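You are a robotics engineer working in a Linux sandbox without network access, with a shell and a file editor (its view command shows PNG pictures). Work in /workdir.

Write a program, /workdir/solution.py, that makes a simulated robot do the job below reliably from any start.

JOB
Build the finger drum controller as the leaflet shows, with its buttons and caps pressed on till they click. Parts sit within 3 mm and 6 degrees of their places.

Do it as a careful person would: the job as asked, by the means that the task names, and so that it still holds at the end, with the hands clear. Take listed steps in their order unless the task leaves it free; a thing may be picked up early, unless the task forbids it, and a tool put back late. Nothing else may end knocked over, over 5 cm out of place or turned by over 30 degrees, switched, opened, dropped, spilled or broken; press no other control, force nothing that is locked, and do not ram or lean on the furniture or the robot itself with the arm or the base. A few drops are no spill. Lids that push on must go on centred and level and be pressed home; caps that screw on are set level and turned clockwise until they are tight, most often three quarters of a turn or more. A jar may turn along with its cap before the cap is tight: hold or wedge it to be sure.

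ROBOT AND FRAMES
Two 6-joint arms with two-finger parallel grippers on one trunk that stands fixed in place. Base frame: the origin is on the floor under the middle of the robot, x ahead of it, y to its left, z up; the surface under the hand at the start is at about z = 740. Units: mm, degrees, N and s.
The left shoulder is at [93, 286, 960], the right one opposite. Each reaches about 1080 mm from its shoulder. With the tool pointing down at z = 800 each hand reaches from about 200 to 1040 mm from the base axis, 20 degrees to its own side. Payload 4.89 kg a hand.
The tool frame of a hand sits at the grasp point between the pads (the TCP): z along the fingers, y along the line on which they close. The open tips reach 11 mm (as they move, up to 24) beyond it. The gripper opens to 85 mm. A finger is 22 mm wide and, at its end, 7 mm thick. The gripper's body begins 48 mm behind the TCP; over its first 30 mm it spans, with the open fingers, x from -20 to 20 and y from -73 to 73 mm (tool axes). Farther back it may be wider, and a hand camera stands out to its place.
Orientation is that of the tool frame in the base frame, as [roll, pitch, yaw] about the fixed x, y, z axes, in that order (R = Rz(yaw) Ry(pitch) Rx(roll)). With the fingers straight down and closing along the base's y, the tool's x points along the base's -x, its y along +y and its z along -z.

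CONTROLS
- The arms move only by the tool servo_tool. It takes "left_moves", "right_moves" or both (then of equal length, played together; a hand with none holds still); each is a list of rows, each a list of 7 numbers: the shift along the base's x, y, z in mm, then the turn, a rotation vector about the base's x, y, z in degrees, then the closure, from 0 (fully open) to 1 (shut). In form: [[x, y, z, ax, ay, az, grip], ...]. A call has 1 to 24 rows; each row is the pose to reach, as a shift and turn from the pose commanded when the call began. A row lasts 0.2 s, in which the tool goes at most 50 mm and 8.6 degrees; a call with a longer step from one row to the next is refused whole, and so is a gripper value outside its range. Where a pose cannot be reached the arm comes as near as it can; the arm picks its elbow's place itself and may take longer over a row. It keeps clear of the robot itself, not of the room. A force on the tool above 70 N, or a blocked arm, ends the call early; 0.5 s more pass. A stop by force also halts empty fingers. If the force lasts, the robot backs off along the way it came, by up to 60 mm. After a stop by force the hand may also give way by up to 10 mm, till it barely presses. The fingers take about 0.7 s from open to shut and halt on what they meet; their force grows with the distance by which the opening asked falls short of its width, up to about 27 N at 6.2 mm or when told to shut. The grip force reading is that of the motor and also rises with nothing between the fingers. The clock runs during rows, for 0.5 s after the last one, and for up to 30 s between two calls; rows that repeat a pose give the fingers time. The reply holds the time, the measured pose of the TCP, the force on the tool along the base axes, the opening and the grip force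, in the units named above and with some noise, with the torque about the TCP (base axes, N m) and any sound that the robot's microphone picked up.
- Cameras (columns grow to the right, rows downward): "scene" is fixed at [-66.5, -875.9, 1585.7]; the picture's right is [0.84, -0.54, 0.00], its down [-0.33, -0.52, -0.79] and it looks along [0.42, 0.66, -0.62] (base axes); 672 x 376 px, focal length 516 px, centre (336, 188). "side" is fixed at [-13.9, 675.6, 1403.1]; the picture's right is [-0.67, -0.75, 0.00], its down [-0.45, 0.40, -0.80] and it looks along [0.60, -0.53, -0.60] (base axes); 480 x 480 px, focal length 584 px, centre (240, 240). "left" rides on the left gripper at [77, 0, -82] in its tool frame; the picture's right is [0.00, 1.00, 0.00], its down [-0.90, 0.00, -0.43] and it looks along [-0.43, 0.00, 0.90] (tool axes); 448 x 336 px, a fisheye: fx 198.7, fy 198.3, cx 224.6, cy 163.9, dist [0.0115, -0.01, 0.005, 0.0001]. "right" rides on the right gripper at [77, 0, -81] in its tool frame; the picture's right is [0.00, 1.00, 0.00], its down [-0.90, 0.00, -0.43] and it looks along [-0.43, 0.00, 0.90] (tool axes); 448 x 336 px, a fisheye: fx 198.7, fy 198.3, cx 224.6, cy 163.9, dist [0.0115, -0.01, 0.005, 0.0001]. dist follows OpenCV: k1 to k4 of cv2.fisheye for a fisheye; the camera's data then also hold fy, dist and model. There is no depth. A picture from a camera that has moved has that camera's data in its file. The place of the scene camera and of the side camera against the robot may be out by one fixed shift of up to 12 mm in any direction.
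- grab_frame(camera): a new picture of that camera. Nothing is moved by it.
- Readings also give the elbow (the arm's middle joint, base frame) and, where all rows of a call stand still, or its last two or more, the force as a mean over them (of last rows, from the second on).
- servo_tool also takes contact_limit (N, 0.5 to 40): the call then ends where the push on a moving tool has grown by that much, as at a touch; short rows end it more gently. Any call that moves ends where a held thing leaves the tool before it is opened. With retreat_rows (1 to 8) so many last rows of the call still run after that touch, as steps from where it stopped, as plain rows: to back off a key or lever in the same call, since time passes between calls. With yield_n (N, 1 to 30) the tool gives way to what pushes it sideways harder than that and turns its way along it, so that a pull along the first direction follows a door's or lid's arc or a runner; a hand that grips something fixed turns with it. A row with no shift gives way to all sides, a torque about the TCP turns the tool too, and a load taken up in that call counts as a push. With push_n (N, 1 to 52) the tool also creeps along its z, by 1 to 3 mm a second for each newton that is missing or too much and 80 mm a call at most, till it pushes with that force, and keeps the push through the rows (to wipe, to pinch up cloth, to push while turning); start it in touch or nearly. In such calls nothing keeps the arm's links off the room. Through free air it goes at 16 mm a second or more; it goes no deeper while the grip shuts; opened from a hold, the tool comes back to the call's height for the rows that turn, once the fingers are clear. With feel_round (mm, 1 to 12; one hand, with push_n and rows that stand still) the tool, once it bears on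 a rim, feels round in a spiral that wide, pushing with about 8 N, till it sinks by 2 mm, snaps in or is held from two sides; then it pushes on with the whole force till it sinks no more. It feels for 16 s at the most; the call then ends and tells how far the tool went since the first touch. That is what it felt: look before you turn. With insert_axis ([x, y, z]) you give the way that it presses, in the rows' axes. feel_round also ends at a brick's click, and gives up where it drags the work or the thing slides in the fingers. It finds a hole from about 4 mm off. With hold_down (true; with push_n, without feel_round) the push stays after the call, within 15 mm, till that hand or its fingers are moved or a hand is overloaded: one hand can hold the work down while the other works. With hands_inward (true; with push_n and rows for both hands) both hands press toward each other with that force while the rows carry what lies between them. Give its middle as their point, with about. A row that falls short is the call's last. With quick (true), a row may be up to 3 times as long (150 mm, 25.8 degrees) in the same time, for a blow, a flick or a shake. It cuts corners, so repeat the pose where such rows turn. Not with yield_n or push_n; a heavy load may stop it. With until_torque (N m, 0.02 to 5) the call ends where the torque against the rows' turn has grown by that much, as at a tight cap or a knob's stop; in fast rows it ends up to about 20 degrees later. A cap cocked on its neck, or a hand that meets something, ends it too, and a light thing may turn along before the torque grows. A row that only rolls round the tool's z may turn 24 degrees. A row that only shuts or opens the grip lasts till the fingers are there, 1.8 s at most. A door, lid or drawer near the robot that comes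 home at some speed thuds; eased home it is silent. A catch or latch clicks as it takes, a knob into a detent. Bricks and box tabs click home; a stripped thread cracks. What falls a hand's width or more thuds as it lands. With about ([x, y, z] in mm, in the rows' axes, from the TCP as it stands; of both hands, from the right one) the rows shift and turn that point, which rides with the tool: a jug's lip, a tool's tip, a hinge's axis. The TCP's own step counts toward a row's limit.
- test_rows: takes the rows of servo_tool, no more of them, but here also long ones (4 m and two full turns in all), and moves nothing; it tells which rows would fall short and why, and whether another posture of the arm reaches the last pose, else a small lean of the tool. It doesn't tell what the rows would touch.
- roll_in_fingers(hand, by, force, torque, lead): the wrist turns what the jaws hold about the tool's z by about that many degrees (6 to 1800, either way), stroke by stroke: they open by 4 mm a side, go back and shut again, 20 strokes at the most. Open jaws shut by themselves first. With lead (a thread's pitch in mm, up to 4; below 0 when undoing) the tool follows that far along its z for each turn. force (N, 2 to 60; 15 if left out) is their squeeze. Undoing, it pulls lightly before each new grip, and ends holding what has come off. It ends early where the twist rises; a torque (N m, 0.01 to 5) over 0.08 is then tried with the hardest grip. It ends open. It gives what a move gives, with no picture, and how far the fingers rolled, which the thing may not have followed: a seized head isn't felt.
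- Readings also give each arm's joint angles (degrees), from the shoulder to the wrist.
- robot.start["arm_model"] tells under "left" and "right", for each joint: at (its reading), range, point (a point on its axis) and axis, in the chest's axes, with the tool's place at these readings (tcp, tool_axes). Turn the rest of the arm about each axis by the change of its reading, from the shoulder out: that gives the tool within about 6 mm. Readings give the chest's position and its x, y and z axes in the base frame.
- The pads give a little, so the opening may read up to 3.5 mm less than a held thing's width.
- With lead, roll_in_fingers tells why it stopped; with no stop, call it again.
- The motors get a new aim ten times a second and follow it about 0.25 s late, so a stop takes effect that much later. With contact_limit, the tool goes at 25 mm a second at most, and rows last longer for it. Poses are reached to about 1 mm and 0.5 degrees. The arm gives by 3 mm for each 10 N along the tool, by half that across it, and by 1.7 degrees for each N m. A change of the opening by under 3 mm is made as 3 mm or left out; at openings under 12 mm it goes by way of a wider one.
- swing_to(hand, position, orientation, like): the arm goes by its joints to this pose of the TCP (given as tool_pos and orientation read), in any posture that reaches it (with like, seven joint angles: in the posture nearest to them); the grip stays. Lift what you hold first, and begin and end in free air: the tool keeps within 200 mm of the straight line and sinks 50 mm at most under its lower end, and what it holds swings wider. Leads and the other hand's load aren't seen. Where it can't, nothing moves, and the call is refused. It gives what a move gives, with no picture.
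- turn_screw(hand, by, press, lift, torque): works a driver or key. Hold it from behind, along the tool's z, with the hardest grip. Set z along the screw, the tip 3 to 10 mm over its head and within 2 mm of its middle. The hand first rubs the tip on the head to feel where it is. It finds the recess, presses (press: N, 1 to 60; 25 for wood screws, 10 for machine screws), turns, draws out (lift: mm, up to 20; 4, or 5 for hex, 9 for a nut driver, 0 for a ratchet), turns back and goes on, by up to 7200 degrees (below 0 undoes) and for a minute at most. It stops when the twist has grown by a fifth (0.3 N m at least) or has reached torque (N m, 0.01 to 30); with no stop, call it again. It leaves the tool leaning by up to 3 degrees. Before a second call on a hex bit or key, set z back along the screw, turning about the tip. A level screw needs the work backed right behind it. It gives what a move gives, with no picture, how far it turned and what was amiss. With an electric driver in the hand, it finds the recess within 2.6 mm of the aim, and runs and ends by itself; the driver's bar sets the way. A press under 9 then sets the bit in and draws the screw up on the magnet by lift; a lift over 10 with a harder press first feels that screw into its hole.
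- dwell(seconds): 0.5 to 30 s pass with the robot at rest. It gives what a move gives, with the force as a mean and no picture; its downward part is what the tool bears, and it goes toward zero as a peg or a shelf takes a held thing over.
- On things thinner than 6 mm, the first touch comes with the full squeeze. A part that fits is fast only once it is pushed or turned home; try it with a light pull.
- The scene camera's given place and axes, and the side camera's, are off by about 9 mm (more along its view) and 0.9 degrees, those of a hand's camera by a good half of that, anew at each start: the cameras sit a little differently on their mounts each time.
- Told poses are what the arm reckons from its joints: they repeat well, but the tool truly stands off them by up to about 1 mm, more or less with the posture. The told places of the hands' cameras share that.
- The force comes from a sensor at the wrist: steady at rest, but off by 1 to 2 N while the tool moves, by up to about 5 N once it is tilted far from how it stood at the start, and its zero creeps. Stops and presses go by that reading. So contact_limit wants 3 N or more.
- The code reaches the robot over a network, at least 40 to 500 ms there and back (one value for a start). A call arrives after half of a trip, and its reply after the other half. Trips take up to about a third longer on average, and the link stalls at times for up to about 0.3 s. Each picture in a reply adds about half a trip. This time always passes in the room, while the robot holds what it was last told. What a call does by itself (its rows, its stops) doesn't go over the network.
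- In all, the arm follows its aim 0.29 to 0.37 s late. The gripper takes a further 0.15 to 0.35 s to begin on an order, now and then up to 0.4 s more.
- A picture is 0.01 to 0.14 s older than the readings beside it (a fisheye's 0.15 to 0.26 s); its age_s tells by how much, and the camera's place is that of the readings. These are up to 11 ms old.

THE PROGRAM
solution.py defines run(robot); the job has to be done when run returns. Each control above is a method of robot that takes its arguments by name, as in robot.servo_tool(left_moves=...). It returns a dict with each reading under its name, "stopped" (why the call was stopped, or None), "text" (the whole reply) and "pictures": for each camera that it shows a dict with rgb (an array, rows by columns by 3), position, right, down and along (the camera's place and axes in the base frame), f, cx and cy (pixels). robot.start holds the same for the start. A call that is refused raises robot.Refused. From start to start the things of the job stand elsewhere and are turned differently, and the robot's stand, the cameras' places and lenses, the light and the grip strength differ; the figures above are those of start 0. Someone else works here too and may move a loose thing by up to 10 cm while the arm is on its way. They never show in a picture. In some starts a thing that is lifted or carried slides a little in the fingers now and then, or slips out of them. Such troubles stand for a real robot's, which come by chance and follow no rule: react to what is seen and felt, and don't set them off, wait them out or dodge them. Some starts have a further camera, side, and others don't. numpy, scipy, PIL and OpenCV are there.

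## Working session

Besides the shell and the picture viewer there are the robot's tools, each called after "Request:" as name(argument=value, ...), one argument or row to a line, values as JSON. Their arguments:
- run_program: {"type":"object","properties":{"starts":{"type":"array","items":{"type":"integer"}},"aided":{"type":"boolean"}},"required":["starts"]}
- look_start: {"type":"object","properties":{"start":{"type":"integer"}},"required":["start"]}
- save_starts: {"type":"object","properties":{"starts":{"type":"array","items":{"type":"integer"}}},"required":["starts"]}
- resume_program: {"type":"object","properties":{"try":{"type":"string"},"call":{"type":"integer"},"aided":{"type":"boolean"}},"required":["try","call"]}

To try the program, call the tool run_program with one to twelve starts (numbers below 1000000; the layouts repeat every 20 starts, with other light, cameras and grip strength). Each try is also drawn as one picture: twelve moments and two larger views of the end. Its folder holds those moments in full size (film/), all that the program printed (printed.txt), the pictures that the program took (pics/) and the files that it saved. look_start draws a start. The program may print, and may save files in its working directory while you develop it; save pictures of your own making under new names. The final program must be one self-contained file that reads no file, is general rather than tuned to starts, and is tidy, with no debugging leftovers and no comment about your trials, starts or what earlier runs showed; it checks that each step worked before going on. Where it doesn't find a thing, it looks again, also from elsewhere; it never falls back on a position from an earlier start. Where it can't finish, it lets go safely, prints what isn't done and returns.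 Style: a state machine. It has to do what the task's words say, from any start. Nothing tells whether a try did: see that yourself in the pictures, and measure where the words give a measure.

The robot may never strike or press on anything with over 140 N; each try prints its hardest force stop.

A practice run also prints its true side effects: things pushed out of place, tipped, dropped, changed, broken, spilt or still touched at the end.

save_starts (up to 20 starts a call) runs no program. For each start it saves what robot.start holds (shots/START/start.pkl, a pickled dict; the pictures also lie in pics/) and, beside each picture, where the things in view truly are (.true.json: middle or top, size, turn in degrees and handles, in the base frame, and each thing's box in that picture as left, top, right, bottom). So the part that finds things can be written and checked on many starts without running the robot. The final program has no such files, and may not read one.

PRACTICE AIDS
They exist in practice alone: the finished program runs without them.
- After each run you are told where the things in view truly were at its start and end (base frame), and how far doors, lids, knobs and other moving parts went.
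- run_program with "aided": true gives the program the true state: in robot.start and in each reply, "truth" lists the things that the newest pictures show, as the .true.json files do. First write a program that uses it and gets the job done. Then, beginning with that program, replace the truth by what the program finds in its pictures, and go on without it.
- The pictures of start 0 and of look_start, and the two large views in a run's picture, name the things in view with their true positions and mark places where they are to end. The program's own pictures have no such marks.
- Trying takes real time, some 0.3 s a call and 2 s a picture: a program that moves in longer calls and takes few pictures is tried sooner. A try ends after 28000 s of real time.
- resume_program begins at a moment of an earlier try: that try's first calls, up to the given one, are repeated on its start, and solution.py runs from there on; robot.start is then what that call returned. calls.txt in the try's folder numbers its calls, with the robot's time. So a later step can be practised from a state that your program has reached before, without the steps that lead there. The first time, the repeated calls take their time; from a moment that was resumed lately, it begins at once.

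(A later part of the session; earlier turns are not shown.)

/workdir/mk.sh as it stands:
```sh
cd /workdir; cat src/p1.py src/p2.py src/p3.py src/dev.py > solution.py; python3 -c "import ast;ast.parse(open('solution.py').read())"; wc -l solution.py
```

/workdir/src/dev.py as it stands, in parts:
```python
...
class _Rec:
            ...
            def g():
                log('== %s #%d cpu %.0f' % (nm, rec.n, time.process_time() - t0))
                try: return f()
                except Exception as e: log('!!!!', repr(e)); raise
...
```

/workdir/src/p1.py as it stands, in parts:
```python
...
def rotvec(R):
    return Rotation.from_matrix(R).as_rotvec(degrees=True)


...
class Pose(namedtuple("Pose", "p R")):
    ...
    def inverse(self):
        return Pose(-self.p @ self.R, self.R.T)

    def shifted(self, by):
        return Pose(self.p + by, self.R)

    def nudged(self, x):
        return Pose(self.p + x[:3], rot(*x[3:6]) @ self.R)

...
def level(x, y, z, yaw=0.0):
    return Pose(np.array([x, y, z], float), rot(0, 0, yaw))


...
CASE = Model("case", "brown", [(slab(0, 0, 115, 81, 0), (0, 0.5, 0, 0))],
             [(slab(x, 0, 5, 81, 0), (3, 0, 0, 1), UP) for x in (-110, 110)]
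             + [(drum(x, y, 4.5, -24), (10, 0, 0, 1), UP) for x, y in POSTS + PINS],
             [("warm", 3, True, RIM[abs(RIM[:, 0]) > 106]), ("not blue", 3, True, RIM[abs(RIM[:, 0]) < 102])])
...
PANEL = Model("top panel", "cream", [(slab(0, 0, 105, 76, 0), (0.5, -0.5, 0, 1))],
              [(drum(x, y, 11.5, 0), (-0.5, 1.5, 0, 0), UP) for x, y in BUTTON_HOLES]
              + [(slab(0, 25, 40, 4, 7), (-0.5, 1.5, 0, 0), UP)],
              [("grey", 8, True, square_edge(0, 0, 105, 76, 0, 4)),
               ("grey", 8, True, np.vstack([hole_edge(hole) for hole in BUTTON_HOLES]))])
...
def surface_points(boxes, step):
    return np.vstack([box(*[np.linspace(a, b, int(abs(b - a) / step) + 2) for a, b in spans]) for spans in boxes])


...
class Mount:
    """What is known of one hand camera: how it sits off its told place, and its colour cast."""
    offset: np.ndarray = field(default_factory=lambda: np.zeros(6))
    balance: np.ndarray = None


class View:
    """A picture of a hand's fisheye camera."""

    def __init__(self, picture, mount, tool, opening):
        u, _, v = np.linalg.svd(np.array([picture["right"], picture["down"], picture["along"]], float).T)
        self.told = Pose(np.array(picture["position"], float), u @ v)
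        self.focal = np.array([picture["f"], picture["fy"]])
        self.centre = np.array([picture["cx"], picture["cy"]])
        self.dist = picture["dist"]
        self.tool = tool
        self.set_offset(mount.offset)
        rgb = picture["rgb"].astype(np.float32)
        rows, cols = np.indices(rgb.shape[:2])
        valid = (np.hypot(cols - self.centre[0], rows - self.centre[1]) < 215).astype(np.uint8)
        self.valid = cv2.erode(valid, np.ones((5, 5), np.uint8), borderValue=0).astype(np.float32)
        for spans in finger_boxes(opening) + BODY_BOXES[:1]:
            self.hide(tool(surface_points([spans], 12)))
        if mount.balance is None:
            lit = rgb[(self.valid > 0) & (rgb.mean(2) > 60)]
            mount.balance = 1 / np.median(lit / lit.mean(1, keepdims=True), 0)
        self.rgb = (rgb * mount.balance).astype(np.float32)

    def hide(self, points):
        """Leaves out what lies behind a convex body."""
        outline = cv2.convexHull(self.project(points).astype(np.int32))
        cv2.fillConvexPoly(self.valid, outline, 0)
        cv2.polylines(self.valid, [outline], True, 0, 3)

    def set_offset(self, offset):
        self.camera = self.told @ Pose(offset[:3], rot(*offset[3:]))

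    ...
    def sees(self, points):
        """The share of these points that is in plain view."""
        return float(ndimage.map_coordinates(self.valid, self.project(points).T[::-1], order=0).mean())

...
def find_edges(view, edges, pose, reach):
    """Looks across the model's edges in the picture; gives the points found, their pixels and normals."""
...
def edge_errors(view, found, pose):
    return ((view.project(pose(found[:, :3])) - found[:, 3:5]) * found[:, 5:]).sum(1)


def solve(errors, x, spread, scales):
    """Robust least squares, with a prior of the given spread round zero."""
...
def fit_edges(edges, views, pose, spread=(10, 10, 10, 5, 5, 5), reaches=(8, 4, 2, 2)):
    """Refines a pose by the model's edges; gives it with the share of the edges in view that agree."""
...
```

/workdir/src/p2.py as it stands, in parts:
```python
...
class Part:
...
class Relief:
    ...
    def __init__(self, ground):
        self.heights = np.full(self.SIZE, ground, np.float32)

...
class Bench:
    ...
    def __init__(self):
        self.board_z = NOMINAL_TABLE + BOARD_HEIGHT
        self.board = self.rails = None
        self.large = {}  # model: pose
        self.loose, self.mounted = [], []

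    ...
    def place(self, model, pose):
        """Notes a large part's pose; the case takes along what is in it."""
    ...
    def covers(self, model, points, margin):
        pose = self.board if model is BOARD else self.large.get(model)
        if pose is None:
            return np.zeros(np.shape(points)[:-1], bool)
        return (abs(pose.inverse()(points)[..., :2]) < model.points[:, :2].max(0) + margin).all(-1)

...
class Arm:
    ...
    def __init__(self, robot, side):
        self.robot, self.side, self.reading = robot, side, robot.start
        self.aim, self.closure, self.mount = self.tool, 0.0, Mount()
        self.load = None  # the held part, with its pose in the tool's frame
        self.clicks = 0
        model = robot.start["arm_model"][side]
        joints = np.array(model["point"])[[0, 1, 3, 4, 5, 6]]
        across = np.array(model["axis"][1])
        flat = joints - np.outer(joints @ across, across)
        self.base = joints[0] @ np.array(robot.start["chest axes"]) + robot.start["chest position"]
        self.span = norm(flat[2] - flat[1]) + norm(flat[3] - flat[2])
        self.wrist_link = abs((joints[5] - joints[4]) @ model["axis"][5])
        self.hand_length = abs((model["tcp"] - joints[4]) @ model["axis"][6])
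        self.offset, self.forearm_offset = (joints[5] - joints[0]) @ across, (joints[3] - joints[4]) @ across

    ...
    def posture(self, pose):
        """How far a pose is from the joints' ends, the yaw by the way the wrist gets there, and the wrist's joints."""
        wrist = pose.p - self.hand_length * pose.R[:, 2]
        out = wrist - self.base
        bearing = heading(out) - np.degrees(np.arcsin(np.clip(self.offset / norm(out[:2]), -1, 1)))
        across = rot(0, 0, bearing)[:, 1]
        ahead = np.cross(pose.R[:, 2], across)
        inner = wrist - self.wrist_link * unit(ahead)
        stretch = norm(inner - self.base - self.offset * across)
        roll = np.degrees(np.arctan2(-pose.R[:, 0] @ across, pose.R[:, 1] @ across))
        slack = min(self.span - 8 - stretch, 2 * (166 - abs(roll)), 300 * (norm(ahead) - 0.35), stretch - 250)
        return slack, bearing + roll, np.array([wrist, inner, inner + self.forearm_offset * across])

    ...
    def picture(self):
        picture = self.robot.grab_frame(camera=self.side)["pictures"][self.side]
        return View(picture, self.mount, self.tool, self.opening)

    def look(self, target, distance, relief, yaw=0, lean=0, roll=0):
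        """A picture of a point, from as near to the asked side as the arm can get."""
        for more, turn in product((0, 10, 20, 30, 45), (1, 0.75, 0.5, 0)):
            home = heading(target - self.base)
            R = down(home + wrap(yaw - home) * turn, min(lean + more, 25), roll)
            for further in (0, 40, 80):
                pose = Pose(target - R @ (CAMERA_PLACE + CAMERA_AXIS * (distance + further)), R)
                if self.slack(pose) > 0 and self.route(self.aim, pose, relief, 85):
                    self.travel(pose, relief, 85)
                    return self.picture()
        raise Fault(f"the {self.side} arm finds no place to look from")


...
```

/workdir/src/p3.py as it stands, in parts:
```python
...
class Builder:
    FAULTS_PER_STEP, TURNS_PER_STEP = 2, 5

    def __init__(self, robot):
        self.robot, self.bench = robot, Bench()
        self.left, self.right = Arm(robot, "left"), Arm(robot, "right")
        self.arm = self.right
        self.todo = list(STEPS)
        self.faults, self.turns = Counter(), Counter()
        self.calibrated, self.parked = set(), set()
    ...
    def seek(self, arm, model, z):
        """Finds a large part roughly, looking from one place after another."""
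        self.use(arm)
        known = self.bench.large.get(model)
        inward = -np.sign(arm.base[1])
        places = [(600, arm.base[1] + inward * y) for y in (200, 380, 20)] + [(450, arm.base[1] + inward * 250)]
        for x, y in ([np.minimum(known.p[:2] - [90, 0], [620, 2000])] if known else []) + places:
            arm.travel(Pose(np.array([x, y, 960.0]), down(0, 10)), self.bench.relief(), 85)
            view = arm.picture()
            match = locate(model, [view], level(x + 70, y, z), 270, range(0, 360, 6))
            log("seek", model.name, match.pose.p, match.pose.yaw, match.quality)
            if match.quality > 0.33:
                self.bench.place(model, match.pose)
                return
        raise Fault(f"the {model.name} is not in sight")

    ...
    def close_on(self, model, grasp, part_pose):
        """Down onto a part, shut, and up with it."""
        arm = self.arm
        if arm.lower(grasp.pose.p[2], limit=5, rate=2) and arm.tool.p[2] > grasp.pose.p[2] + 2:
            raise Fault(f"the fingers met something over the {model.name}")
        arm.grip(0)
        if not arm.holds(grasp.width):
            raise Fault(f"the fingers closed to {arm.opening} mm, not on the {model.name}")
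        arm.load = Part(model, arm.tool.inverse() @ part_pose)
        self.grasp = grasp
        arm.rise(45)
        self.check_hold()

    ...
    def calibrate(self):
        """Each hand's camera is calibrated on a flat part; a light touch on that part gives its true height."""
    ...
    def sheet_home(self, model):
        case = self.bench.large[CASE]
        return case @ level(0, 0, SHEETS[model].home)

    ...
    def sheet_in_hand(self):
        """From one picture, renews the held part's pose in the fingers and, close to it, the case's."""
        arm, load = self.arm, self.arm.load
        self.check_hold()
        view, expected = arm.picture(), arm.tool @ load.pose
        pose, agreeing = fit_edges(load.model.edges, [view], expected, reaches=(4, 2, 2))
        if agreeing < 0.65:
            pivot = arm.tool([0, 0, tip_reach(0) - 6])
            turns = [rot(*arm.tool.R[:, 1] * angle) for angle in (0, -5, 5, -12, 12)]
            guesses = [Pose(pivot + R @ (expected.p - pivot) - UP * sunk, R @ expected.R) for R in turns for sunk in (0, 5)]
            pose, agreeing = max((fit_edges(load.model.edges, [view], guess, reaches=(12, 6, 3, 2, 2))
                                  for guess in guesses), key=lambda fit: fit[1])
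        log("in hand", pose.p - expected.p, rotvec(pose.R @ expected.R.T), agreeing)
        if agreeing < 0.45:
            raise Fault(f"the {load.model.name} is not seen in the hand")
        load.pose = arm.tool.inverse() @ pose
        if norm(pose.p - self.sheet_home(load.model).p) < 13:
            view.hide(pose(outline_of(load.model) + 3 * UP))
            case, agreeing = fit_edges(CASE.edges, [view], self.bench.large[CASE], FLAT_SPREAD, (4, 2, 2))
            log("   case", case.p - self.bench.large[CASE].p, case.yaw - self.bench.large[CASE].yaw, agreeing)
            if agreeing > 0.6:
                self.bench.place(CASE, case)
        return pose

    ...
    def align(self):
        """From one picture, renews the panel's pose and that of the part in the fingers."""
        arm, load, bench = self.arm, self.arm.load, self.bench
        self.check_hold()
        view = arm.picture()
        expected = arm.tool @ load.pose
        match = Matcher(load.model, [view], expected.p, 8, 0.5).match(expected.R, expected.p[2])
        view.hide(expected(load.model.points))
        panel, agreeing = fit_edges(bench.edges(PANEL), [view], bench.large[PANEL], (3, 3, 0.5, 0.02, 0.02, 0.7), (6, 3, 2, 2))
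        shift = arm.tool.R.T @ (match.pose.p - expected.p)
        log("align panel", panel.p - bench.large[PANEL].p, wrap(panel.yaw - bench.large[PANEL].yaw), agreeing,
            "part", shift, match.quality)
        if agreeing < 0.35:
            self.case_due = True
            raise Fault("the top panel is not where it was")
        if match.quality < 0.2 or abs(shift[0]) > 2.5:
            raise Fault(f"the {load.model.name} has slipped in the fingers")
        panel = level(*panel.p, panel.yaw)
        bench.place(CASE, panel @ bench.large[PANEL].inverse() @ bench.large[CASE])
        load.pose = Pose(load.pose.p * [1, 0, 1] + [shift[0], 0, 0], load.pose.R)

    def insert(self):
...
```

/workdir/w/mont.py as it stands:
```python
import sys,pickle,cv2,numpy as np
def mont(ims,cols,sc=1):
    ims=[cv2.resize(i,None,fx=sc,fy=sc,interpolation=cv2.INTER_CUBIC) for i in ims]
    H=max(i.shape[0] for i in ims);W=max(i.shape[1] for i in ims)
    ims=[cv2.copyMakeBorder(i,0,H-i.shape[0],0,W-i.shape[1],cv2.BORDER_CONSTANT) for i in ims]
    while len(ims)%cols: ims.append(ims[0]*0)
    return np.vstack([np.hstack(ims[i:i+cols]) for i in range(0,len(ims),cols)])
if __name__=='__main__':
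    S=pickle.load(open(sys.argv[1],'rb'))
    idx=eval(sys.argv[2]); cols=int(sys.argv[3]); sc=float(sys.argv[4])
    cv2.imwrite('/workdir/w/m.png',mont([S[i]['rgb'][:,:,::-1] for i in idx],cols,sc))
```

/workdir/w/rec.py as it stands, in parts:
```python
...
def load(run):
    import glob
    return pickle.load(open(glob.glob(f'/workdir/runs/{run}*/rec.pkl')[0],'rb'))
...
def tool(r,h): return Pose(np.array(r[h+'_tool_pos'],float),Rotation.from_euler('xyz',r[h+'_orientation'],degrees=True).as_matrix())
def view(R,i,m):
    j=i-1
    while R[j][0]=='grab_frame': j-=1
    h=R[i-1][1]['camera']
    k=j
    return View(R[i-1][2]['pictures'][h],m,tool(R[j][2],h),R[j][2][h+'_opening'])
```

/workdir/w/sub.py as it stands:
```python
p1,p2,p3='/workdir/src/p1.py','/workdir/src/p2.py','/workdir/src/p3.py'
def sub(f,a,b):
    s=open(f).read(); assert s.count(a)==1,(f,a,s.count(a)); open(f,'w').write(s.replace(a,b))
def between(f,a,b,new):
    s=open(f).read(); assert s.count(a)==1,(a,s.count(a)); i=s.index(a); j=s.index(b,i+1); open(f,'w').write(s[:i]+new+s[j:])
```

```bash
cd /workdir; python3 - <<'E'
import sys; sys.path.insert(0,'w')
from sub import *
sub(p2,'stretch - 250)','stretch - 170)')
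sub(p2,'''        for more, turn in product((0, 10, 20, 30, 45), (1, 0.75, 0.5, 0)):''','''        for more, turn in product((0, 10, -15, 20, -30, 30, 45), (1, 0.75, 0.5, 0)):''')
sub(p1,'''    def __init__(self, picture, mount, tool, opening):
        u, _, v = np.linalg.svd(np.array([picture["right"], picture["down"], picture["along"]], float).T)
        self.told = Pose(np.array(picture["position"], float), u @ v)
''','''    def __init__(self, picture, mount, opening):
        self.told = camera_pose(picture)
        self.tool = self.told @ mount.place.inverse()
''')
sub(p1,'''        self.tool = tool
''','')
sub(p1,'self.hide(tool(surface_points([spans], 12)))','self.hide(self.tool(surface_points([spans], 12)))')
sub(p1,'''    """What is known of one hand camera: how it sits off its told place, and its colour cast."""
''','''    """What is known of one hand camera: its told place on the tool, how it sits off that, and its colour cast."""
    place: Pose
''')
sub(p1,'''class View:''','''def camera_pose(picture):
    u, _, v = np.linalg.svd(np.array([picture["right"], picture["down"], picture["along"]], float).T)
    return Pose(np.array(picture["position"], float), u @ v)


class View:''')
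sub(p2,'''        self.aim, self.closure, self.mount = self.tool, 0.0, Mount()
''','''        self.aim, self.closure = self.tool, 0.0
        self.mount = Mount(self.tool.inverse() @ camera_pose(robot.start["pictures"][side]))
''')
sub(p2,'View(picture, self.mount, self.tool, self.opening)','View(picture, self.mount, self.opening)')
E
sh mk.sh
python3 - <<'E'
s=open('/workdir/w/rec.py').read()
s=s[:s.index('def view(')]+'''def mount(st,h,off=None):
    m=Mount(tool(st,h).inverse()@camera_pose(st['pictures'][h]))
    if off is not None: m.offset=np.array(off,float)
    return m
def view(R,i,m):
    j=i-1
    while R[j][0]=='grab_frame': j-=1
    h=R[i-1][1]['camera']
    return View(R[i-1][2]['pictures'][h],m,R[j][2][h+'_opening'])
'''
open('/workdir/w/rec.py','w').write(s)
E
grep calibrate runs/015_start25/log.txt; python3 w/rec.py 015_start25 137 156 | cut -c1-200;  python3 - <<'E'
import sys; sys.path.insert(0,'w')
from rec import *
st,R=load('015_start25')
print(st['pictures']['left']['right'],st['pictures']['left']['along'], mount(st,'left').place)
m=mount(st,'left')
# aim tracking
aim=tool(st,'left')
for i,(n,kw,r) in enumerate(R[:130]):
    if n=='servo_tool' and 'left_moves' in kw:
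        aim=aim.nudged(np.array(kw['left_moves'][-1][:6]))
        if r['stopped']: aim=tool(r,'left')
        t=tool(r,'left'); print(i+1,'srv',t.p-aim.p,rotvec(t.R@aim.R.T),'STOP' if r['stopped'] else '')
    elif n=='grab_frame' and kw['camera']=='left':
        t=view(R,i+1,m).tool; print(i+1,'   pic',t.p-aim.p,rotvec(t.R@aim.R.T))
E
```

```text
1568 solution.py
  calibrate [ 4.65 -1.73 -1.52 -0.54  0.45  0.1 ] [ 742.97 -238.03  749.69] -90.11 0.94
  calibrate [ 4.68 -1.65 -1.9  -0.54  0.45  0.11] [ 742.97 -238.03  750.1 ] 0.94
  calibrate [-1.05  1.74 -4.02 -0.77  0.49  0.7 ] [738.18 289.37 759.14] -90.19 0.99
  calibrate [-1.03  1.82 -4.35 -0.77  0.49  0.71] [738.18 289.37 759.5 ] 0.99
137 pic left []
138 l 8 [  0.1   0.3 -19.1   3.2   4.1  45.8   0.5] -> [577.7, 101.2, 809.2] [-179.8, -0.1, 164.9] F [-0.2, -0.1, -0.3] 43.2 
139 pic left []
140 l 3 [ 0.1  0.  -5.9  0.  -0.   0.   0.5] -> [577.5, 101.2, 803.3] [-179.8, -0.1, 164.9] F [0.0, -0.1, -0.2] 43.2 
141 l 10 [  0.    0.  -18.1   0.    0.    0.    0.5] cont=5 -> [577.7, 101.0, 785.7] [-179.8, -0.1, 164.9] F [0.0, -0.2, 0.3] 43.2 
142 l 1 [0. 0. 0. 0. 0. 0. 1.] -> [577.7, 101.0, 785.6] [-179.8, -0.1, 164.9] F [0.0, 0.1, 0.3] 28.6 
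143 l 4 [ 0.  0. 45. -0. -0. -0.  1.] -> [577.2, 101.2, 830.3] [-179.8, -0.1, 164.9] F [0.1, 0.2, -0.1] 28.6 
144 l 8 [158.  -53.3  17.2  -0.1   0.1  19.4   1. ] -> [735.4, 48.5, 847.6] [-179.8, 0.0, -175.6] F [0.0, 0.4, 0.0] 28.6 
145 l 3 [  0.   -0.1 -22.   -0.    0.   -0.    1. ] -> [735.5, 48.6, 826.1] [-179.8, 0.0, -175.6] F [-0.4, 0.1, 0.1] 28.6 
146 pic left []
147 l 3 [ 0.6  0.5 -4.5 -0.   0.  -0.1  1. ] -> [736.4, 47.9, 821.2] [-179.8, 0.0, -175.6] F [-0.2, 0.3, 0.1] 28.6 
148 l 17 [  0.    0.  -16.2   0.    0.    0.    1. ] cont=4 -> [736.5, 48.1, 815.7] [-179.8, 0.0, -175.6] F [0.1, 0.3, 0.8] 28.6 STOP
149 l 8 [0. 0. 0. 0. 0. 0. 1.] push=10 feel=4 inse=[0, 0, -1] -> [736.2, 48.0, 804.7] [-180.0, -0.1, -175.6] F [0.0, 0.9, 1.3] 28.6 STOP
150 l 1 [0.  0.  0.  0.  0.  0.  0.6] -> [736.2, 47.9, 804.6] [-180.0, -0.1, -175.6] F [0.1, -0.4, 0.1] 37.1 
151 l 3 [ 0.   0.  27.5 -0.   0.   0.   0.6] -> [736.6, 48.1, 831.9] [-180.0, -0.1, -175.6] F [0.2, 0.1, -0.2] 37.1 
152 l 1 [0. 0. 0. 0. 0. 0. 1.] -> [736.6, 48.1, 831.9] [-180.0, -0.1, -175.6] F [0.2, -0.1, -0.1] 0.0 
153 l 3 [-0.4  0.6 -5.9 -0.   0.  -0.   1. ] -> [736.5, 48.1, 825.8] [-180.0, -0.1, -175.6] F [-0.1, 0.5, 0.0] 0.0 
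154 l 23 [  0.    0.  -22.9   0.    0.    0.    1. ] cont=12 -> [736.3, 48.3, 817.6] [-180.0, -0.1, -175.6] F [-0.2, -0.1, 0.7] 0.0 STOP
155 l 3 [-0.1  0.1  4.7 -0.  -0.  -0.   1. ] -> [736.1, 48.3, 821.8] [-180.0, -0.1, -175.6] F [0.1, 0.0, -0.5] 0.0 
156 l 3 [ 0.  0. 25. -0. -0. -0.  1.] -> [735.7, 48.4, 847.2] [-180.0, -0.1, -175.6] F [0.1, 0.1, -0.1] 0.0 
[0. 1. 0.] [ 0.43 -0.   -0.9 ] Pose(p=array([ 77.1,  -0.5, -80.9]), R=array([[-0.  , -0.9 , -0.43],
       [ 1.  , -0.  , -0.  ],
       [-0.  , -0.43,  0.9 ]]))
2 srv [-0.2   0.22  0.  ] [0.1  0.   0.12] 
3    pic [-0.77  0.15  0.25] [0.08 0.04 0.08]
4 srv [-0.24 -0.65  0.1 ] [ 0.22 -0.1  -0.28] 
24 srv [-0.4  -0.32 -0.07] [ 0.04 -0.22 -0.56] 
25    pic [ 0.05 -0.36  0.12] [ 0.1  -0.16 -0.48]
26 srv [-0.3  -0.16  0.2 ] [ 0.32 -0.16 -0.18] 
27    pic [-0.48 -0.17  0.28] [ 0.36 -0.1  -0.1 ]
28 srv [-0.21  0.21  0.48] [-0.02  0.31 -0.41] 
29    pic [-0.88 -0.4   0.4 ] [-0.04  0.25 -0.41]
30 srv [-0.31 -0.06  0.25] [ 0.05  0.11 -0.21] 
31    pic [-0.32  0.07  0.44] [ 0.06  0.08 -0.12]
32 srv [-0.54 -0.07  0.39] [-0.04 -0.23 -0.44] 
33    pic [ 0.01 -0.86  0.51] [ 0.08 -0.3  -0.43]
34 srv [-0.09  0.08  0.24] [ 0.2  -0.14 -0.34] 
35 srv [ 0.04 -0.19  0.35] [ 0.2  -0.16 -0.46] 
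36 srv [0. 0. 0.] [0. 0. 0.] STOP
37 srv [-0.5 -0.2  0. ] [-0.  0. -0.] 
38 srv [-0.52  0.31 -0.39] [-0.16  0.06  0.18] 
39    pic [-0.49  0.24 -0.55] [-0.08  0.13  0.15]
40 srv [-0.03  0.26 -0.52] [0.09 0.16 0.11] 
41    pic [-0.17  0.14 -0.71] [0.09 0.16 0.15]
42 srv [-0.34 -0.12 -0.28] [0.11 0.08 0.1 ] 
43    pic [-0.26  0.14 -0.76] [0.1  0.18 0.14]
44 srv [-0.38  0.6  -0.4 ] [-0.1   0.28  0.33] 
81 srv [-0.91  0.49 -0.54] [0.21 0.28 0.38] 
82    pic [-0.91  0.49 -0.84] [0.25 0.34 0.44]
83 srv [-0.61  0.68 -0.18] [-0.06  0.52  0.39] 
84    pic [-0.9   0.63 -0.43] [-0.08  0.54  0.4 ]
85 srv [-0.88  0.46 -0.19] [0.12 0.31 0.4 ] 
86    pic [-0.48  0.34 -0.29] [0.19 0.35 0.37]
87 srv [-0.58  0.03 -0.46] [-0.1   0.24  0.13] 
88    pic [-1.06  0.17 -0.65] [-0.08  0.25  0.16]
89 srv [-0.76  0.41 -0.21] [ 0.58 -0.03  0.68] 
90    pic [-0.64 -0.26 -0.19] [ 0.61 -0.04  0.68]
91 srv [-0.36  0.32 -0.66] [0.32 0.18 0.26] 
92 srv [-0.36  0.22 -0.23] [0.32 0.18 0.26] 
93 srv [-0.36  0.22 -0.23] [0.32 0.18 0.26] 
94 srv [-0.66  0.22 -0.43] [0.32 0.18 0.26] 
95    pic [-0.31 -0.59 -0.33] [0.42 0.13 0.28]
96 srv [-0.68  0.24 -0.55] [ 0.23 -0.02  0.13] 
97    pic [-0.61 -0.17 -0.54] [0.32 0.   0.13]
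98 srv [-0.09  0.35 -0.23] [ 0.22 -0.1   0.53] 
99 srv [-0.19  0.25 -0.49] [ 0.22 -0.1   0.53] 
100    pic [ 0.3  -0.25 -0.69] [ 0.32 -0.11  0.54]
101 srv [-0.54 -0.37 -0.54] [ 0.23 -0.14  0.46] 
102 srv [0. 0. 0.] [0. 0. 0.] STOP
103    pic [ 0.39 -0.92  0.21] [ 0.09 -0.05  0.05]
104 srv [0. 0. 0.] [0. 0. 0.] STOP
105    pic [ 0.17 -0.66 -0.04] [ 0.05 -0.02  0.08]
106 srv [ 0.2 -0.1  0.1] [0. 0. 0.] 
107 srv [0.1 0.1 0.1] [ 0. -0. -0.] 
108 srv [-0.03  0.03  0.37] [-0.11  0.08  0.05] 
109    pic [0.22 0.14 0.17] [-0.09  0.09  0.11]
110 srv [-0.01  0.06  0.14] [-0.15  0.32 -0.12] 
111    pic [-0.33  0.06  0.19] [-0.16  0.36 -0.07]
112 srv [-0.37  0.31  0.08] [-0.29 -0.06  0.1 ] 
113    pic [-0.73 -0.2   0.29] [-0.28 -0.04  0.08]
114 srv [0.73 0.08 0.38] [-0.01  0.02  0.05] 
115    pic [ 0.69 -0.36  0.44] [0.08 0.03 0.11]
116 srv [-0.03 -0.19  0.31] [0.01 0.11 0.1 ] 
117    pic [ 0.08 -0.41  0.32] [0.01 0.1  0.16]
118 srv [0.68 0.34 0.25] [0.03 0.1  0.12] 
119 srv [-0.02  0.54 -0.29] [0.03 0.1  0.12] 
120 srv [-0.02  0.54 -0.39] [0.03 0.1  0.12] 
121 srv [0.08 0.64 0.21] [0.03 0.1  0.12] 
122 srv [0.21 0.31 0.27] [ 0.04 -0.1  -0.17] 
123 srv [0.34 0.43 0.29] [ 0.06 -0.14 -0.21] 
124    pic [0.22 0.25 0.26] [ 0.08 -0.13 -0.15]
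125 srv [ 0.15  0.76 -0.07] [ 0.08 -0.18 -0.28] 
126 srv [-0.05  0.66  0.23] [ 0.08 -0.18 -0.28] 
127 srv [-0.05  0.66  0.13] [ 0.08 -0.17  0.22] 
128 srv [-0.15  0.56  0.13] [ 0.08 -0.17  0.22] 
129 srv [-0.05  0.56  0.13] [ 0.08 -0.17  0.22] 
130 srv [ 0.11 -0.37  0.07] [ 0.08 -0.17  0.22] 
```

```bash
cd /workdir; python3 - <<'E'
import sys; sys.path.insert(0,'w')
from rec import *
np.set_printoptions(precision=4)
for run in ('015_start25','015_start24'):
  st,R=load(run)
  p=st['pictures']['left']; print({k:v for k,v in p.items() if k!='rgb'})
  print({k:v for k,v in R[2][2]['pictures']['left'].items() if k!='rgb'}, R[2][2].keys())
  for h in ('left','right'):
    P0=mount(st,h).place; D=[]
    for i,(n,kw,r) in enumerate(R):
        if n=='grab_frame' and kw['camera']==h and R[i-1][0]=='servo_tool':
            P=tool(R[i-1][2],h).inverse()@camera_pose(r['pictures'][h]); t=camera_pose(r['pictures'][h])@P0.inverse(); d=tool(R[i-1][2],h).inverse()@t
            D.append(np.r_[P.p,d.p,rotvec(d.R)])
    D=np.array(D); print(h,P0.p,'\n',D.mean(0).round(2),'\n',D.std(0).round(2))
E
```

```text
{'position': array([ 496.3,  268.3, 1126.4]), 'right': array([0.0015, 1.    , 0.0001]), 'down': array([ 0.9023, -0.0013,  0.4311]), 'along': array([ 0.4311, -0.0005, -0.9023]), 'f': 198.7, 'cx': 224.6, 'cy': 163.9, 'fy': 198.3, 'dist': array([ 0.0115, -0.01  ,  0.005 ,  0.0001]), 'model': 'fisheye', 'age_s': 0.196}
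{'position': array([ 509.3,  219.5, 1026.6]), 'right': array([-0.0001,  1.    ,  0.0017]), 'down': array([ 0.8142, -0.001 ,  0.5807]), 'along': array([ 0.5807,  0.0015, -0.8142]), 'f': 198.7, 'cx': 224.6, 'cy': 163.9, 'fy': 198.3, 'dist': array([ 0.0115, -0.01  ,  0.005 ,  0.0001]), 'model': 'fisheye', 'age_s': 0.211} dict_keys(['stopped', 'text', 'taken', 'truth', 'pictures'])
left [ 77.1  -0.5 -80.9] 
 [ 76.96  -0.48 -80.97  -0.07   0.08  -0.01  -0.01   0.04  -0.03] 
 [0.45 0.26 0.19 0.41 0.24 0.18 0.03 0.04 0.03]
right [ 76.6994  -0.4339 -80.6   ] 
 [ 77.1   -0.48 -80.88   0.4   -0.09  -0.27  -0.01   0.     0.05] 
 [0.44 0.39 0.15 0.44 0.36 0.16 0.03 0.04 0.03]
{'position': array([ 547.5,  223.8, 1167. ]), 'right': array([0.0009, 1.    , 0.0012]), 'down': array([ 0.902 , -0.0012,  0.4317]), 'along': array([ 0.4317,  0.0007, -0.902 ]), 'f': 198.7, 'cx': 224.6, 'cy': 163.9, 'fy': 198.3, 'dist': array([ 0.0115, -0.01  ,  0.005 ,  0.0001]), 'model': 'fisheye', 'age_s': 0.191}
{'position': array([ 510.2,  219.3, 1027.1]), 'right': array([0.0009, 1.    , 0.0022]), 'down': array([ 0.8144, -0.0019,  0.5802]), 'along': array([ 0.5802,  0.0012, -0.8144]), 'f': 198.7, 'cx': 224.6, 'cy': 163.9, 'fy': 198.3, 'dist': array([ 0.0115, -0.01  ,  0.005 ,  0.0001]), 'model': 'fisheye', 'age_s': 0.205} dict_keys(['stopped', 'text', 'taken', 'truth', 'pictures'])
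left [ 76.9  -0.6 -81.1] 
 [ 76.73  -0.26 -81.12  -0.11   0.37   0.04   0.01   0.04  -0.03] 
 [0.25 0.33 0.17 0.22 0.35 0.2  0.06 0.07 0.04]
right [ 76.8995  -0.3342 -81.3   ] 
 [ 76.85  -0.43 -80.97  -0.07  -0.19   0.31   0.05  -0.01   0.02] 
 [0.39 0.25 0.18 0.41 0.23 0.2  0.08 0.04 0.03]
```

```bash
cd /workdir; cat > w/tn.py <<'E'
import sys; sys.path.insert(0,'w')
from rec import *
for run in ('015_start23','015_start24','015_start25'):
  st,R=load(run); h='left'
  log=open(f'runs/{run}/log.txt').read()
  m=mount(st,h); P0=Pose(np.array([76.9,-0.4,-81.0]),m.place.R)
  aim=tool(st,h); items=[]
  t=[t for t in R[2][2]['truth'] if 'panel' in t['name']][0]; g=level(*t['centre'][:2],759.6,t['yaw'])
  for i,(n,kw,r) in enumerate(R[:100]):
    if n=='servo_tool' and 'left_moves' in kw:
        aim=aim.nudged(np.array(kw['left_moves'][-1][:6])); last=tool(r,h)
        if r['stopped']: aim=last
        if r['left_opening']<10 and i>60: break
    elif n=='grab_frame' and kw['camera']==h:
        v=view(R,i+1,m)
        if v.sees(g(PANEL.points))>=0.5 and norm(v.camera.p-g.p)<260: items.append((i+1,v,[v.told,last@P0,aim@P0]))
  vs=[v for _,v,_ in items]
  off,pose,ag=calibrate(PANEL,vs[:5],g,0.05)
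  for v in vs: v.set_offset(off)
  seen=[find_edges(v,PANEL.edges,fit_edges(PANEL.edges,[v],pose)[0],2)[0] for v in vs]
  for k,nm in enumerate(('told','reading','aim','mean told/reading')):
    for _,v,c in items: v.told=c[k] if k<3 else Pose((c[0].p+c[1].p)/2,c[0].R)
    def errors(x):
        for v in vs: v.set_offset(x[6:12])
        return np.concatenate([edge_errors(v,f,pose.nudged(x).shifted(o)) for v,f,o in zip(vs,seen,x[12:].reshape(-1,3))])
    sp=np.r_[30,30,.05,.3,.3,5,8,8,8,.6,.6,.6,[.3]*3*len(vs)]
    x=solve(errors,np.r_[np.zeros(6),off,np.zeros(3*len(vs))],sp,(3,1,.5,.3,.3))
    print(run,nm,[i for i,_,_ in items],x[12:].reshape(-1,3).std(0),np.median(abs(errors(x))).round(3))
E
python3 w/tn.py
```

```text
015_start23 told [27, 29, 31, 33, 35, 88, 90, 92] [0.1  0.11 0.17] 0.075
015_start23 reading [27, 29, 31, 33, 35, 88, 90, 92] [0.1  0.12 0.08] 0.074
015_start23 aim [27, 29, 31, 33, 35, 88, 90, 92] [0.28 0.19 0.43] 0.116
015_start23 mean told/reading [27, 29, 31, 33, 35, 88, 90, 92] [0.11 0.08 0.14] 0.075
015_start24 told [25, 27, 29, 31, 33, 86, 88, 90] [0.15 0.13 0.2 ] 0.072
015_start24 reading [25, 27, 29, 31, 33, 86, 88, 90] [0.1  0.24 0.14] 0.071
015_start24 aim [25, 27, 29, 31, 33, 86, 88, 90] [0.15 0.19 0.24] 0.085
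015_start24 mean told/reading [25, 27, 29, 31, 33, 86, 88, 90] [0.12 0.19 0.16] 0.072
015_start25 told [25, 27, 29, 31, 33, 86, 88, 90] [0.22 0.13 0.12] 0.072
015_start25 reading [25, 27, 29, 31, 33, 86, 88, 90] [0.08 0.15 0.15] 0.073
015_start25 aim [25, 27, 29, 31, 33, 86, 88, 90] [0.57 0.31 0.35] 0.163
015_start25 mean told/reading [25, 27, 29, 31, 33, 86, 88, 90] [0.12 0.11 0.13] 0.072
```

```bash
cd /workdir; python3 - <<'E'
import sys; sys.path.insert(0,'w')
from sub import *
sub(p2,'''        return View(picture, self.mount, self.opening)
''','''        self.camera_places.append(self.tool.inverse()(picture["position"]))
        self.mount.place = Pose(np.mean(self.camera_places, 0), self.mount.place.R)
        view = View(picture, self.mount, self.opening)
        self.aim = view.tool
        return view
''')
sub(p2,'''        self.load = None  #''','''        self.camera_places = []
        self.load = None  #''')
sub(p3,'''        view, expected = arm.picture(), arm.tool @ load.pose
''','''        view = arm.picture()
        expected = view.tool @ load.pose
''')
sub(p3,'''        load.pose = arm.tool.inverse() @ pose
        if norm(pose.p - self.sheet_home(load.model).p) < 13:''','''        load.pose = view.tool.inverse() @ pose
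        if self.bench.covers(CASE, pose.p, -60) and pose.p[2] < self.bench.large[CASE].p[2] + 4:''')
sub(p3,'''        expected = arm.tool @ load.pose
        match = Matcher''','''        expected = view.tool @ load.pose
        match = Matcher''')
sub(p3,'shift = arm.tool.R.T @','shift = view.tool.R.T @')
sub(p3,'''        arm.load = Part(model, arm.tool.inverse() @ part_pose)''','''        arm.load = Part(model, arm.tool.inverse() @ part_pose)
        log("hold", arm.load.pose.p, arm.opening)''')
sub(p3,'FAULTS_PER_STEP, TURNS_PER_STEP = 2, 5','FAULTS_PER_STEP, TURNS_PER_STEP = 3, 5')
E
grep -n "def route" -A22 src/p2.py | head -5; sh mk.sh
```

```text
283:    def route(self, start, end, relief, opening):
284-        """A way up, across and down that is within reach and clear of everything, or None."""
285-        for rise, back in product((0, 25, 50, 80, 120), (0, 70)):
286-            tops = [Pose(np.r_[pose.p[:2], max(pose.p[2], min(start.p[2], end.p[2]) + rise)], pose.R)
287-                    for pose in (start, end)]
1575 solution.py
```

Request:
run_program(
  starts=[20,22,41,26,27,28,29,30,32,33,34,38],
  aided=true,
)

```text
start 20: the program ran to its end; ended at 760 s after 366 calls; force stops 0; side effects: none; picture: runs/018_start20/film.png
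truly, at the start (base frame, mm): controller case middle [638.0, 75.0, 766.0], turned -90.0 degrees; green circuit board middle [643.0, -187.0, 766.0], turned -90.0 degrees; cream top panel middle [638.0, 340.0, 765.0], turned -90.0 degrees; red arcade button middle [398.0, 211.0, 753.0], turned -78.0 degrees; yellow arcade button middle [481.0, 445.0, 762.0], turned -136.0 degrees; blue arcade button middle [485.0, 188.0, 762.0], turned 68.0 degrees; blue arcade button middle [440.0, 283.0, 762.0], turned -104.0 degrees; red arcade button middle [343.0, 383.0, 753.0], turned -106.0 degrees; yellow arcade button middle [479.0, 368.0, 762.0], turned -158.0 degrees; silver encoder cap middle [446.0, 19.0, 757.0], turned 40.0 degrees; silver encoder cap middle [499.0, -38.0, 757.0], turned 178.0 degrees; silver encoder cap middle [487.0, -186.0, 757.0], turned 116.0 degrees; silver encoder cap middle [602.0, -332.0, 748.0], turned 87.0 degrees; orange fader cap middle [496.0, -330.0, 747.0], turned -115.0 degrees; grey project board middle [593.0, 75.0, 748.0], turned -90.0 degrees; controller leaflet middle [871.0, 97.0, 873.0], turned -88.0 degrees
truly, at the end (base frame, mm): controller case middle [638.0, 75.0, 766.0], turned -90.0 degrees; green circuit board middle [638.0, 75.0, 776.0], turned -90.0 degrees; cream top panel middle [639.0, 74.0, 786.0], turned -90.0 degrees; red arcade button middle [637.0, 146.0, 780.0], turned -62.0 degrees; yellow arcade button middle [589.0, 50.0, 780.0], turned -137.0 degrees; blue arcade button middle [637.0, 50.0, 780.0], turned 83.0 degrees; blue arcade button middle [589.0, 146.0, 780.0], turned -85.0 degrees; red arcade button middle [589.0, 98.0, 780.0], turned -99.0 degrees; yellow arcade button middle [637.0, 98.0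, 780.0], turned -165.0 degrees; silver encoder cap middle [690.0, 98.0, 791.0], turned 65.0 degrees; silver encoder cap middle [690.0, 146.0, 791.0], turned -160.0 degrees; silver encoder cap middle [690.0, 50.0, 791.0], turned 108.0 degrees; silver encoder cap middle [645.0, -368.0, 748.0], turned 84.0 degrees; orange fader cap middle [496.0, -330.0, 747.0], turned -115.0 degrees; cooler speed button middle [618.0, -632.0, 760.0], slid to -0.0 (shut 0.0, open 1.0); cooler cool button middle [648.0, -600.0, 760.0], slid to -0.0 (shut 0.0, open 1.0)
truly, parts that move: cooler power button slides from 0 (shut) to 1 (open) mm: -0 at the start, -0 to -0 on the way, -0 at the end; cooler speed button slides from 0 (shut) to 1 (open) mm: -0 at the start, -0 to -0 on the way, -0 at the end; cooler cool button slides from 0 (shut) to 1 (open) mm: -0 at the start, -0 to -0 on the way, -0 at the end; cooler swing button slides from 0 (shut) to 1 (open) mm: -0 at the start, -0 to -0 on the way, -0 at the end; seventh cooler louvre turns from 0 (shut) to 35 (open) degrees: 0 at the start, 0 to 0 on the way, 0 at the end; sixth cooler louvre turns from 0 (shut) to 35 (open) degrees: 0 at the start, 0 to 0 on the way, 0 at the end
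INSPECT: no encoder cap is in sight
INSPECT: no encoder cap is in sight
TAKE_PART: the encoder cap has been moved
Not done: encoder cap, fader cap

start 22: the program ran to its end; ended at 801 s after 323 calls; force stops 0; side effects: none; picture: runs/018_start22/film.png
truly, at the start (base frame, mm): controller case middle [665.0, 18.0, 766.0], turned 85.0 degrees; green circuit board middle [643.0, -237.0, 766.0], turned -90.0 degrees; cream top panel middle [638.0, 290.0, 765.0], turned -90.0 degrees; red arcade button middle [528.0, 104.0, 762.0], turned -32.0 degrees; yellow arcade button middle [467.0, 395.0, 762.0], turned -121.0 degrees; blue arcade button middle [508.0, 24.0, 762.0], turned 121.0 degrees; blue arcade button middle [392.0, 75.0, 753.0], turned -66.0 degrees; red arcade button middle [352.0, 213.0, 753.0], turned 105.0 degrees; yellow arcade button middle [453.0, 244.0, 762.0], turned -17.0 degrees; silver encoder cap middle [461.0, 42.0, 757.0], turned -105.0 degrees; silver encoder cap middle [451.0, -143.0, 757.0], turned -4.0 degrees; silver encoder cap middle [476.0, -199.0, 757.0], turned -70.0 degrees; silver encoder cap middle [412.0, -245.0, 748.0], turned -145.0 degrees; orange fader cap middle [386.0, -304.0, 747.0], turned 96.0 degrees; grey project board middle [593.0, 25.0, 748.0], turned -90.0 degrees; controller leaflet middle [877.0, 41.0, 873.0], turned -88.0 degrees
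truly, at the end (base frame, mm): controller case middle [652.0, 34.0, 766.0], turned 78.0 degrees; green circuit board middle [593.0, 77.0, 800.0], turned 73.0 degrees; cream top panel middle [591.0, 76.0, 805.0], turned 73.0 degrees; red arcade button middle [572.0, 7.0, 799.0], turned -29.0 degrees; yellow arcade button middle [646.0, 84.0, 798.0], turned -144.0 degrees; blue arcade button middle [600.0, 98.0, 799.0], turned 114.0 degrees; blue arcade button middle [618.0, -7.0, 798.0], turned -62.0 degrees; red arcade button middle [632.0, 38.0, 798.0], turned 94.0 degrees; yellow arcade button middle [586.0, 53.0, 799.0], turned -25.0 degrees; silver encoder cap middle [522.0, 24.0, 816.0], turned -102.0 degrees; silver encoder cap middle [451.0, -143.0, 757.0], turned -4.0 degrees; silver encoder cap middle [476.0, -199.0, 757.0], turned -70.0 degrees; silver encoder cap middle [412.0, -245.0, 748.0], turned -145.0 degrees; orange fader cap middle [386.0, -304.0, 747.0], turned 96.0 degrees; teal band t-shirt middle [628.0, 619.0, 776.0], its own corners (two of the hem, then the upper outer ends) [[623.0, 698.0, 745.0], [631.0, 626.0, 745.0], [529.0, 569.0, 745.0], [704.0, 673.0, 745.0]], the middle of its top edge [604.0, 535.0, 749.0], 21% lying open; shirt basket middle [618.0, 622.0, 785.0], turned 180.0 degrees
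truly, parts that move: cooler speed button slides from 0 (shut) to 1 (open) mm: -0 at the start, -0 to -0 on the way, -0 at the end; cooler swing button slides from 0 (shut) to 1 (open) mm: -0 at the start, -0 to -0 on the way, -0 at the end; cooler cool button slides from 0 (shut) to 1 (open) mm: -0 at the start, -0 to -0 on the way, -0 at the end
PRESS: the encoder cap stands 1.8 mm off its height
INSERT: the top panel is not where it was
FIND_CASE: the case is not in sight
Not done: encoder cap, encoder cap, encoder cap, encoder cap, fader cap

start 41: the program ran to its end; ended at 757 s after 353 calls; force stops 0; side effects: none; picture: runs/018_start41/film.png
truly, at the start (base frame, mm): controller case middle [689.0, -16.0, 766.0], turned -104.0 degrees; green circuit board middle [707.0, -284.0, 766.0], turned -90.0 degrees; cream top panel middle [700.0, 243.0, 765.0], turned -90.0 degrees; red arcade button middle [551.0, 83.0, 762.0], turned -90.0 degrees; yellow arcade button middle [447.0, 314.0, 753.0], turned -81.0 degrees; blue arcade button middle [417.0, 225.0, 754.0], turned -136.0 degrees; blue arcade button middle [413.0, 37.0, 753.0], turned -52.0 degrees; red arcade button middle [419.0, 122.0, 754.0], turned -99.0 degrees; yellow arcade button middle [551.0, 143.0, 762.0], turned -90.0 degrees; silver encoder cap middle [404.0, -18.0, 748.0], turned -44.0 degrees; silver encoder cap middle [587.0, -182.0, 757.0], turned 1.0 degrees; silver encoder cap middle [417.0, -272.0, 748.0], turned 150.0 degrees; silver encoder cap middle [439.0, -231.0, 748.0], turned -2.0 degrees; orange fader cap middle [465.0, -431.0, 747.0], turned 143.0 degrees; grey project board middle [656.0, -22.0, 748.0], turned -90.0 degrees; controller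 leaflet middle [936.0, 19.0, 873.0], turned -90.0 degrees
truly, at the end (base frame, mm): controller case middle [689.0, -16.0, 766.0], turned -104.0 degrees; green circuit board middle [689.0, -16.0, 776.0], turned -104.0 degrees; cream top panel middle [690.0, -16.0, 786.0], turned -104.0 degrees; red arcade button middle [705.0, 54.0, 780.0], turned -83.0 degrees; yellow arcade button middle [540.0, -22.0, 762.0], turned -80.0 degrees; blue arcade button middle [659.0, 66.0, 780.0], turned -4.0 degrees; blue arcade button middle [682.0, -39.0, 780.0], turned -31.0 degrees; red arcade button middle [647.0, 19.0, 780.0], turned 32.0 degrees; yellow arcade button middle [694.0, 8.0, 780.0], turned -89.0 degrees; silver encoder cap middle [404.0, -18.0, 748.0], turned -44.0 degrees; silver encoder cap middle [587.0, -182.0, 757.0], turned 1.0 degrees; silver encoder cap middle [417.0, -272.0, 748.0], turned 150.0 degrees; silver encoder cap middle [439.0, -231.0, 748.0], turned -2.0 degrees; orange fader cap middle [465.0, -431.0, 747.0], turned 143.0 degrees; teal band t-shirt middle [678.0, 569.0, 776.0], its own corners (two of the hem, then the upper outer ends) [[673.0, 648.0, 745.0], [681.0, 576.0, 745.0], [579.0, 519.0, 745.0], [754.0, 623.0, 745.0]], the middle of its top edge [654.0, 485.0, 749.0], 21% lying open; shirt basket middle [668.0, 572.0, 785.0], turned 180.0 degrees
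truly, parts that move: cooler speed button slides from 0 (shut) to 1 (open) mm: -0 at the start, -0 to -0 on the way, -0 at the end; cooler swing button slides from 0 (shut) to 1 (open) mm: -0 at the start, -0 to -0 on the way, -0 at the end
Not done: yellow button, encoder cap, encoder cap, encoder cap, encoder cap, fader cap

start 26: the program ran to its end; ended at 762 s after 364 calls; force stops 0; side effects: none; picture: runs/018_start26/film.png
truly, at the start (base frame, mm): controller case middle [718.0, 76.0, 766.0], turned -86.0 degrees; green circuit board middle [743.0, -187.0, 766.0], turned -90.0 degrees; cream top panel middle [738.0, 340.0, 765.0], turned -90.0 degrees; red arcade button middle [540.0, 276.0, 762.0], turned 129.0 degrees; yellow arcade button middle [405.0, 413.0, 753.0], turned -30.0 degrees; blue arcade button middle [540.0, 352.0, 762.0], turned 41.0 degrees; blue arcade button middle [594.0, 140.0, 762.0], turned -123.0 degrees; red arcade button middle [588.0, 360.0, 762.0], turned -90.0 degrees; yellow arcade button middle [490.0, 214.0, 753.0], turned -97.0 degrees; silver encoder cap middle [496.0, -6.0, 748.0], turned 100.0 degrees; silver encoder cap middle [475.0, -94.0, 748.0], turned -57.0 degrees; silver encoder cap middle [573.0, -115.0, 757.0], turned -128.0 degrees; silver encoder cap middle [503.0, -158.0, 748.0], turned 69.0 degrees; orange fader cap middle [559.0, -307.0, 756.0], turned -20.0 degrees; grey project board middle [693.0, 75.0, 748.0], turned -90.0 degrees; teal band t-shirt middle [728.0, 669.0, 776.0], its own corners (two of the hem, then the upper outer ends) [[723.0, 748.0, 745.0], [731.0, 676.0, 745.0], [629.0, 619.0, 745.0], [804.0, 723.0, 745.0]], the middle of its top edge [705.0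, 584.0, 749.0], 21% lying open
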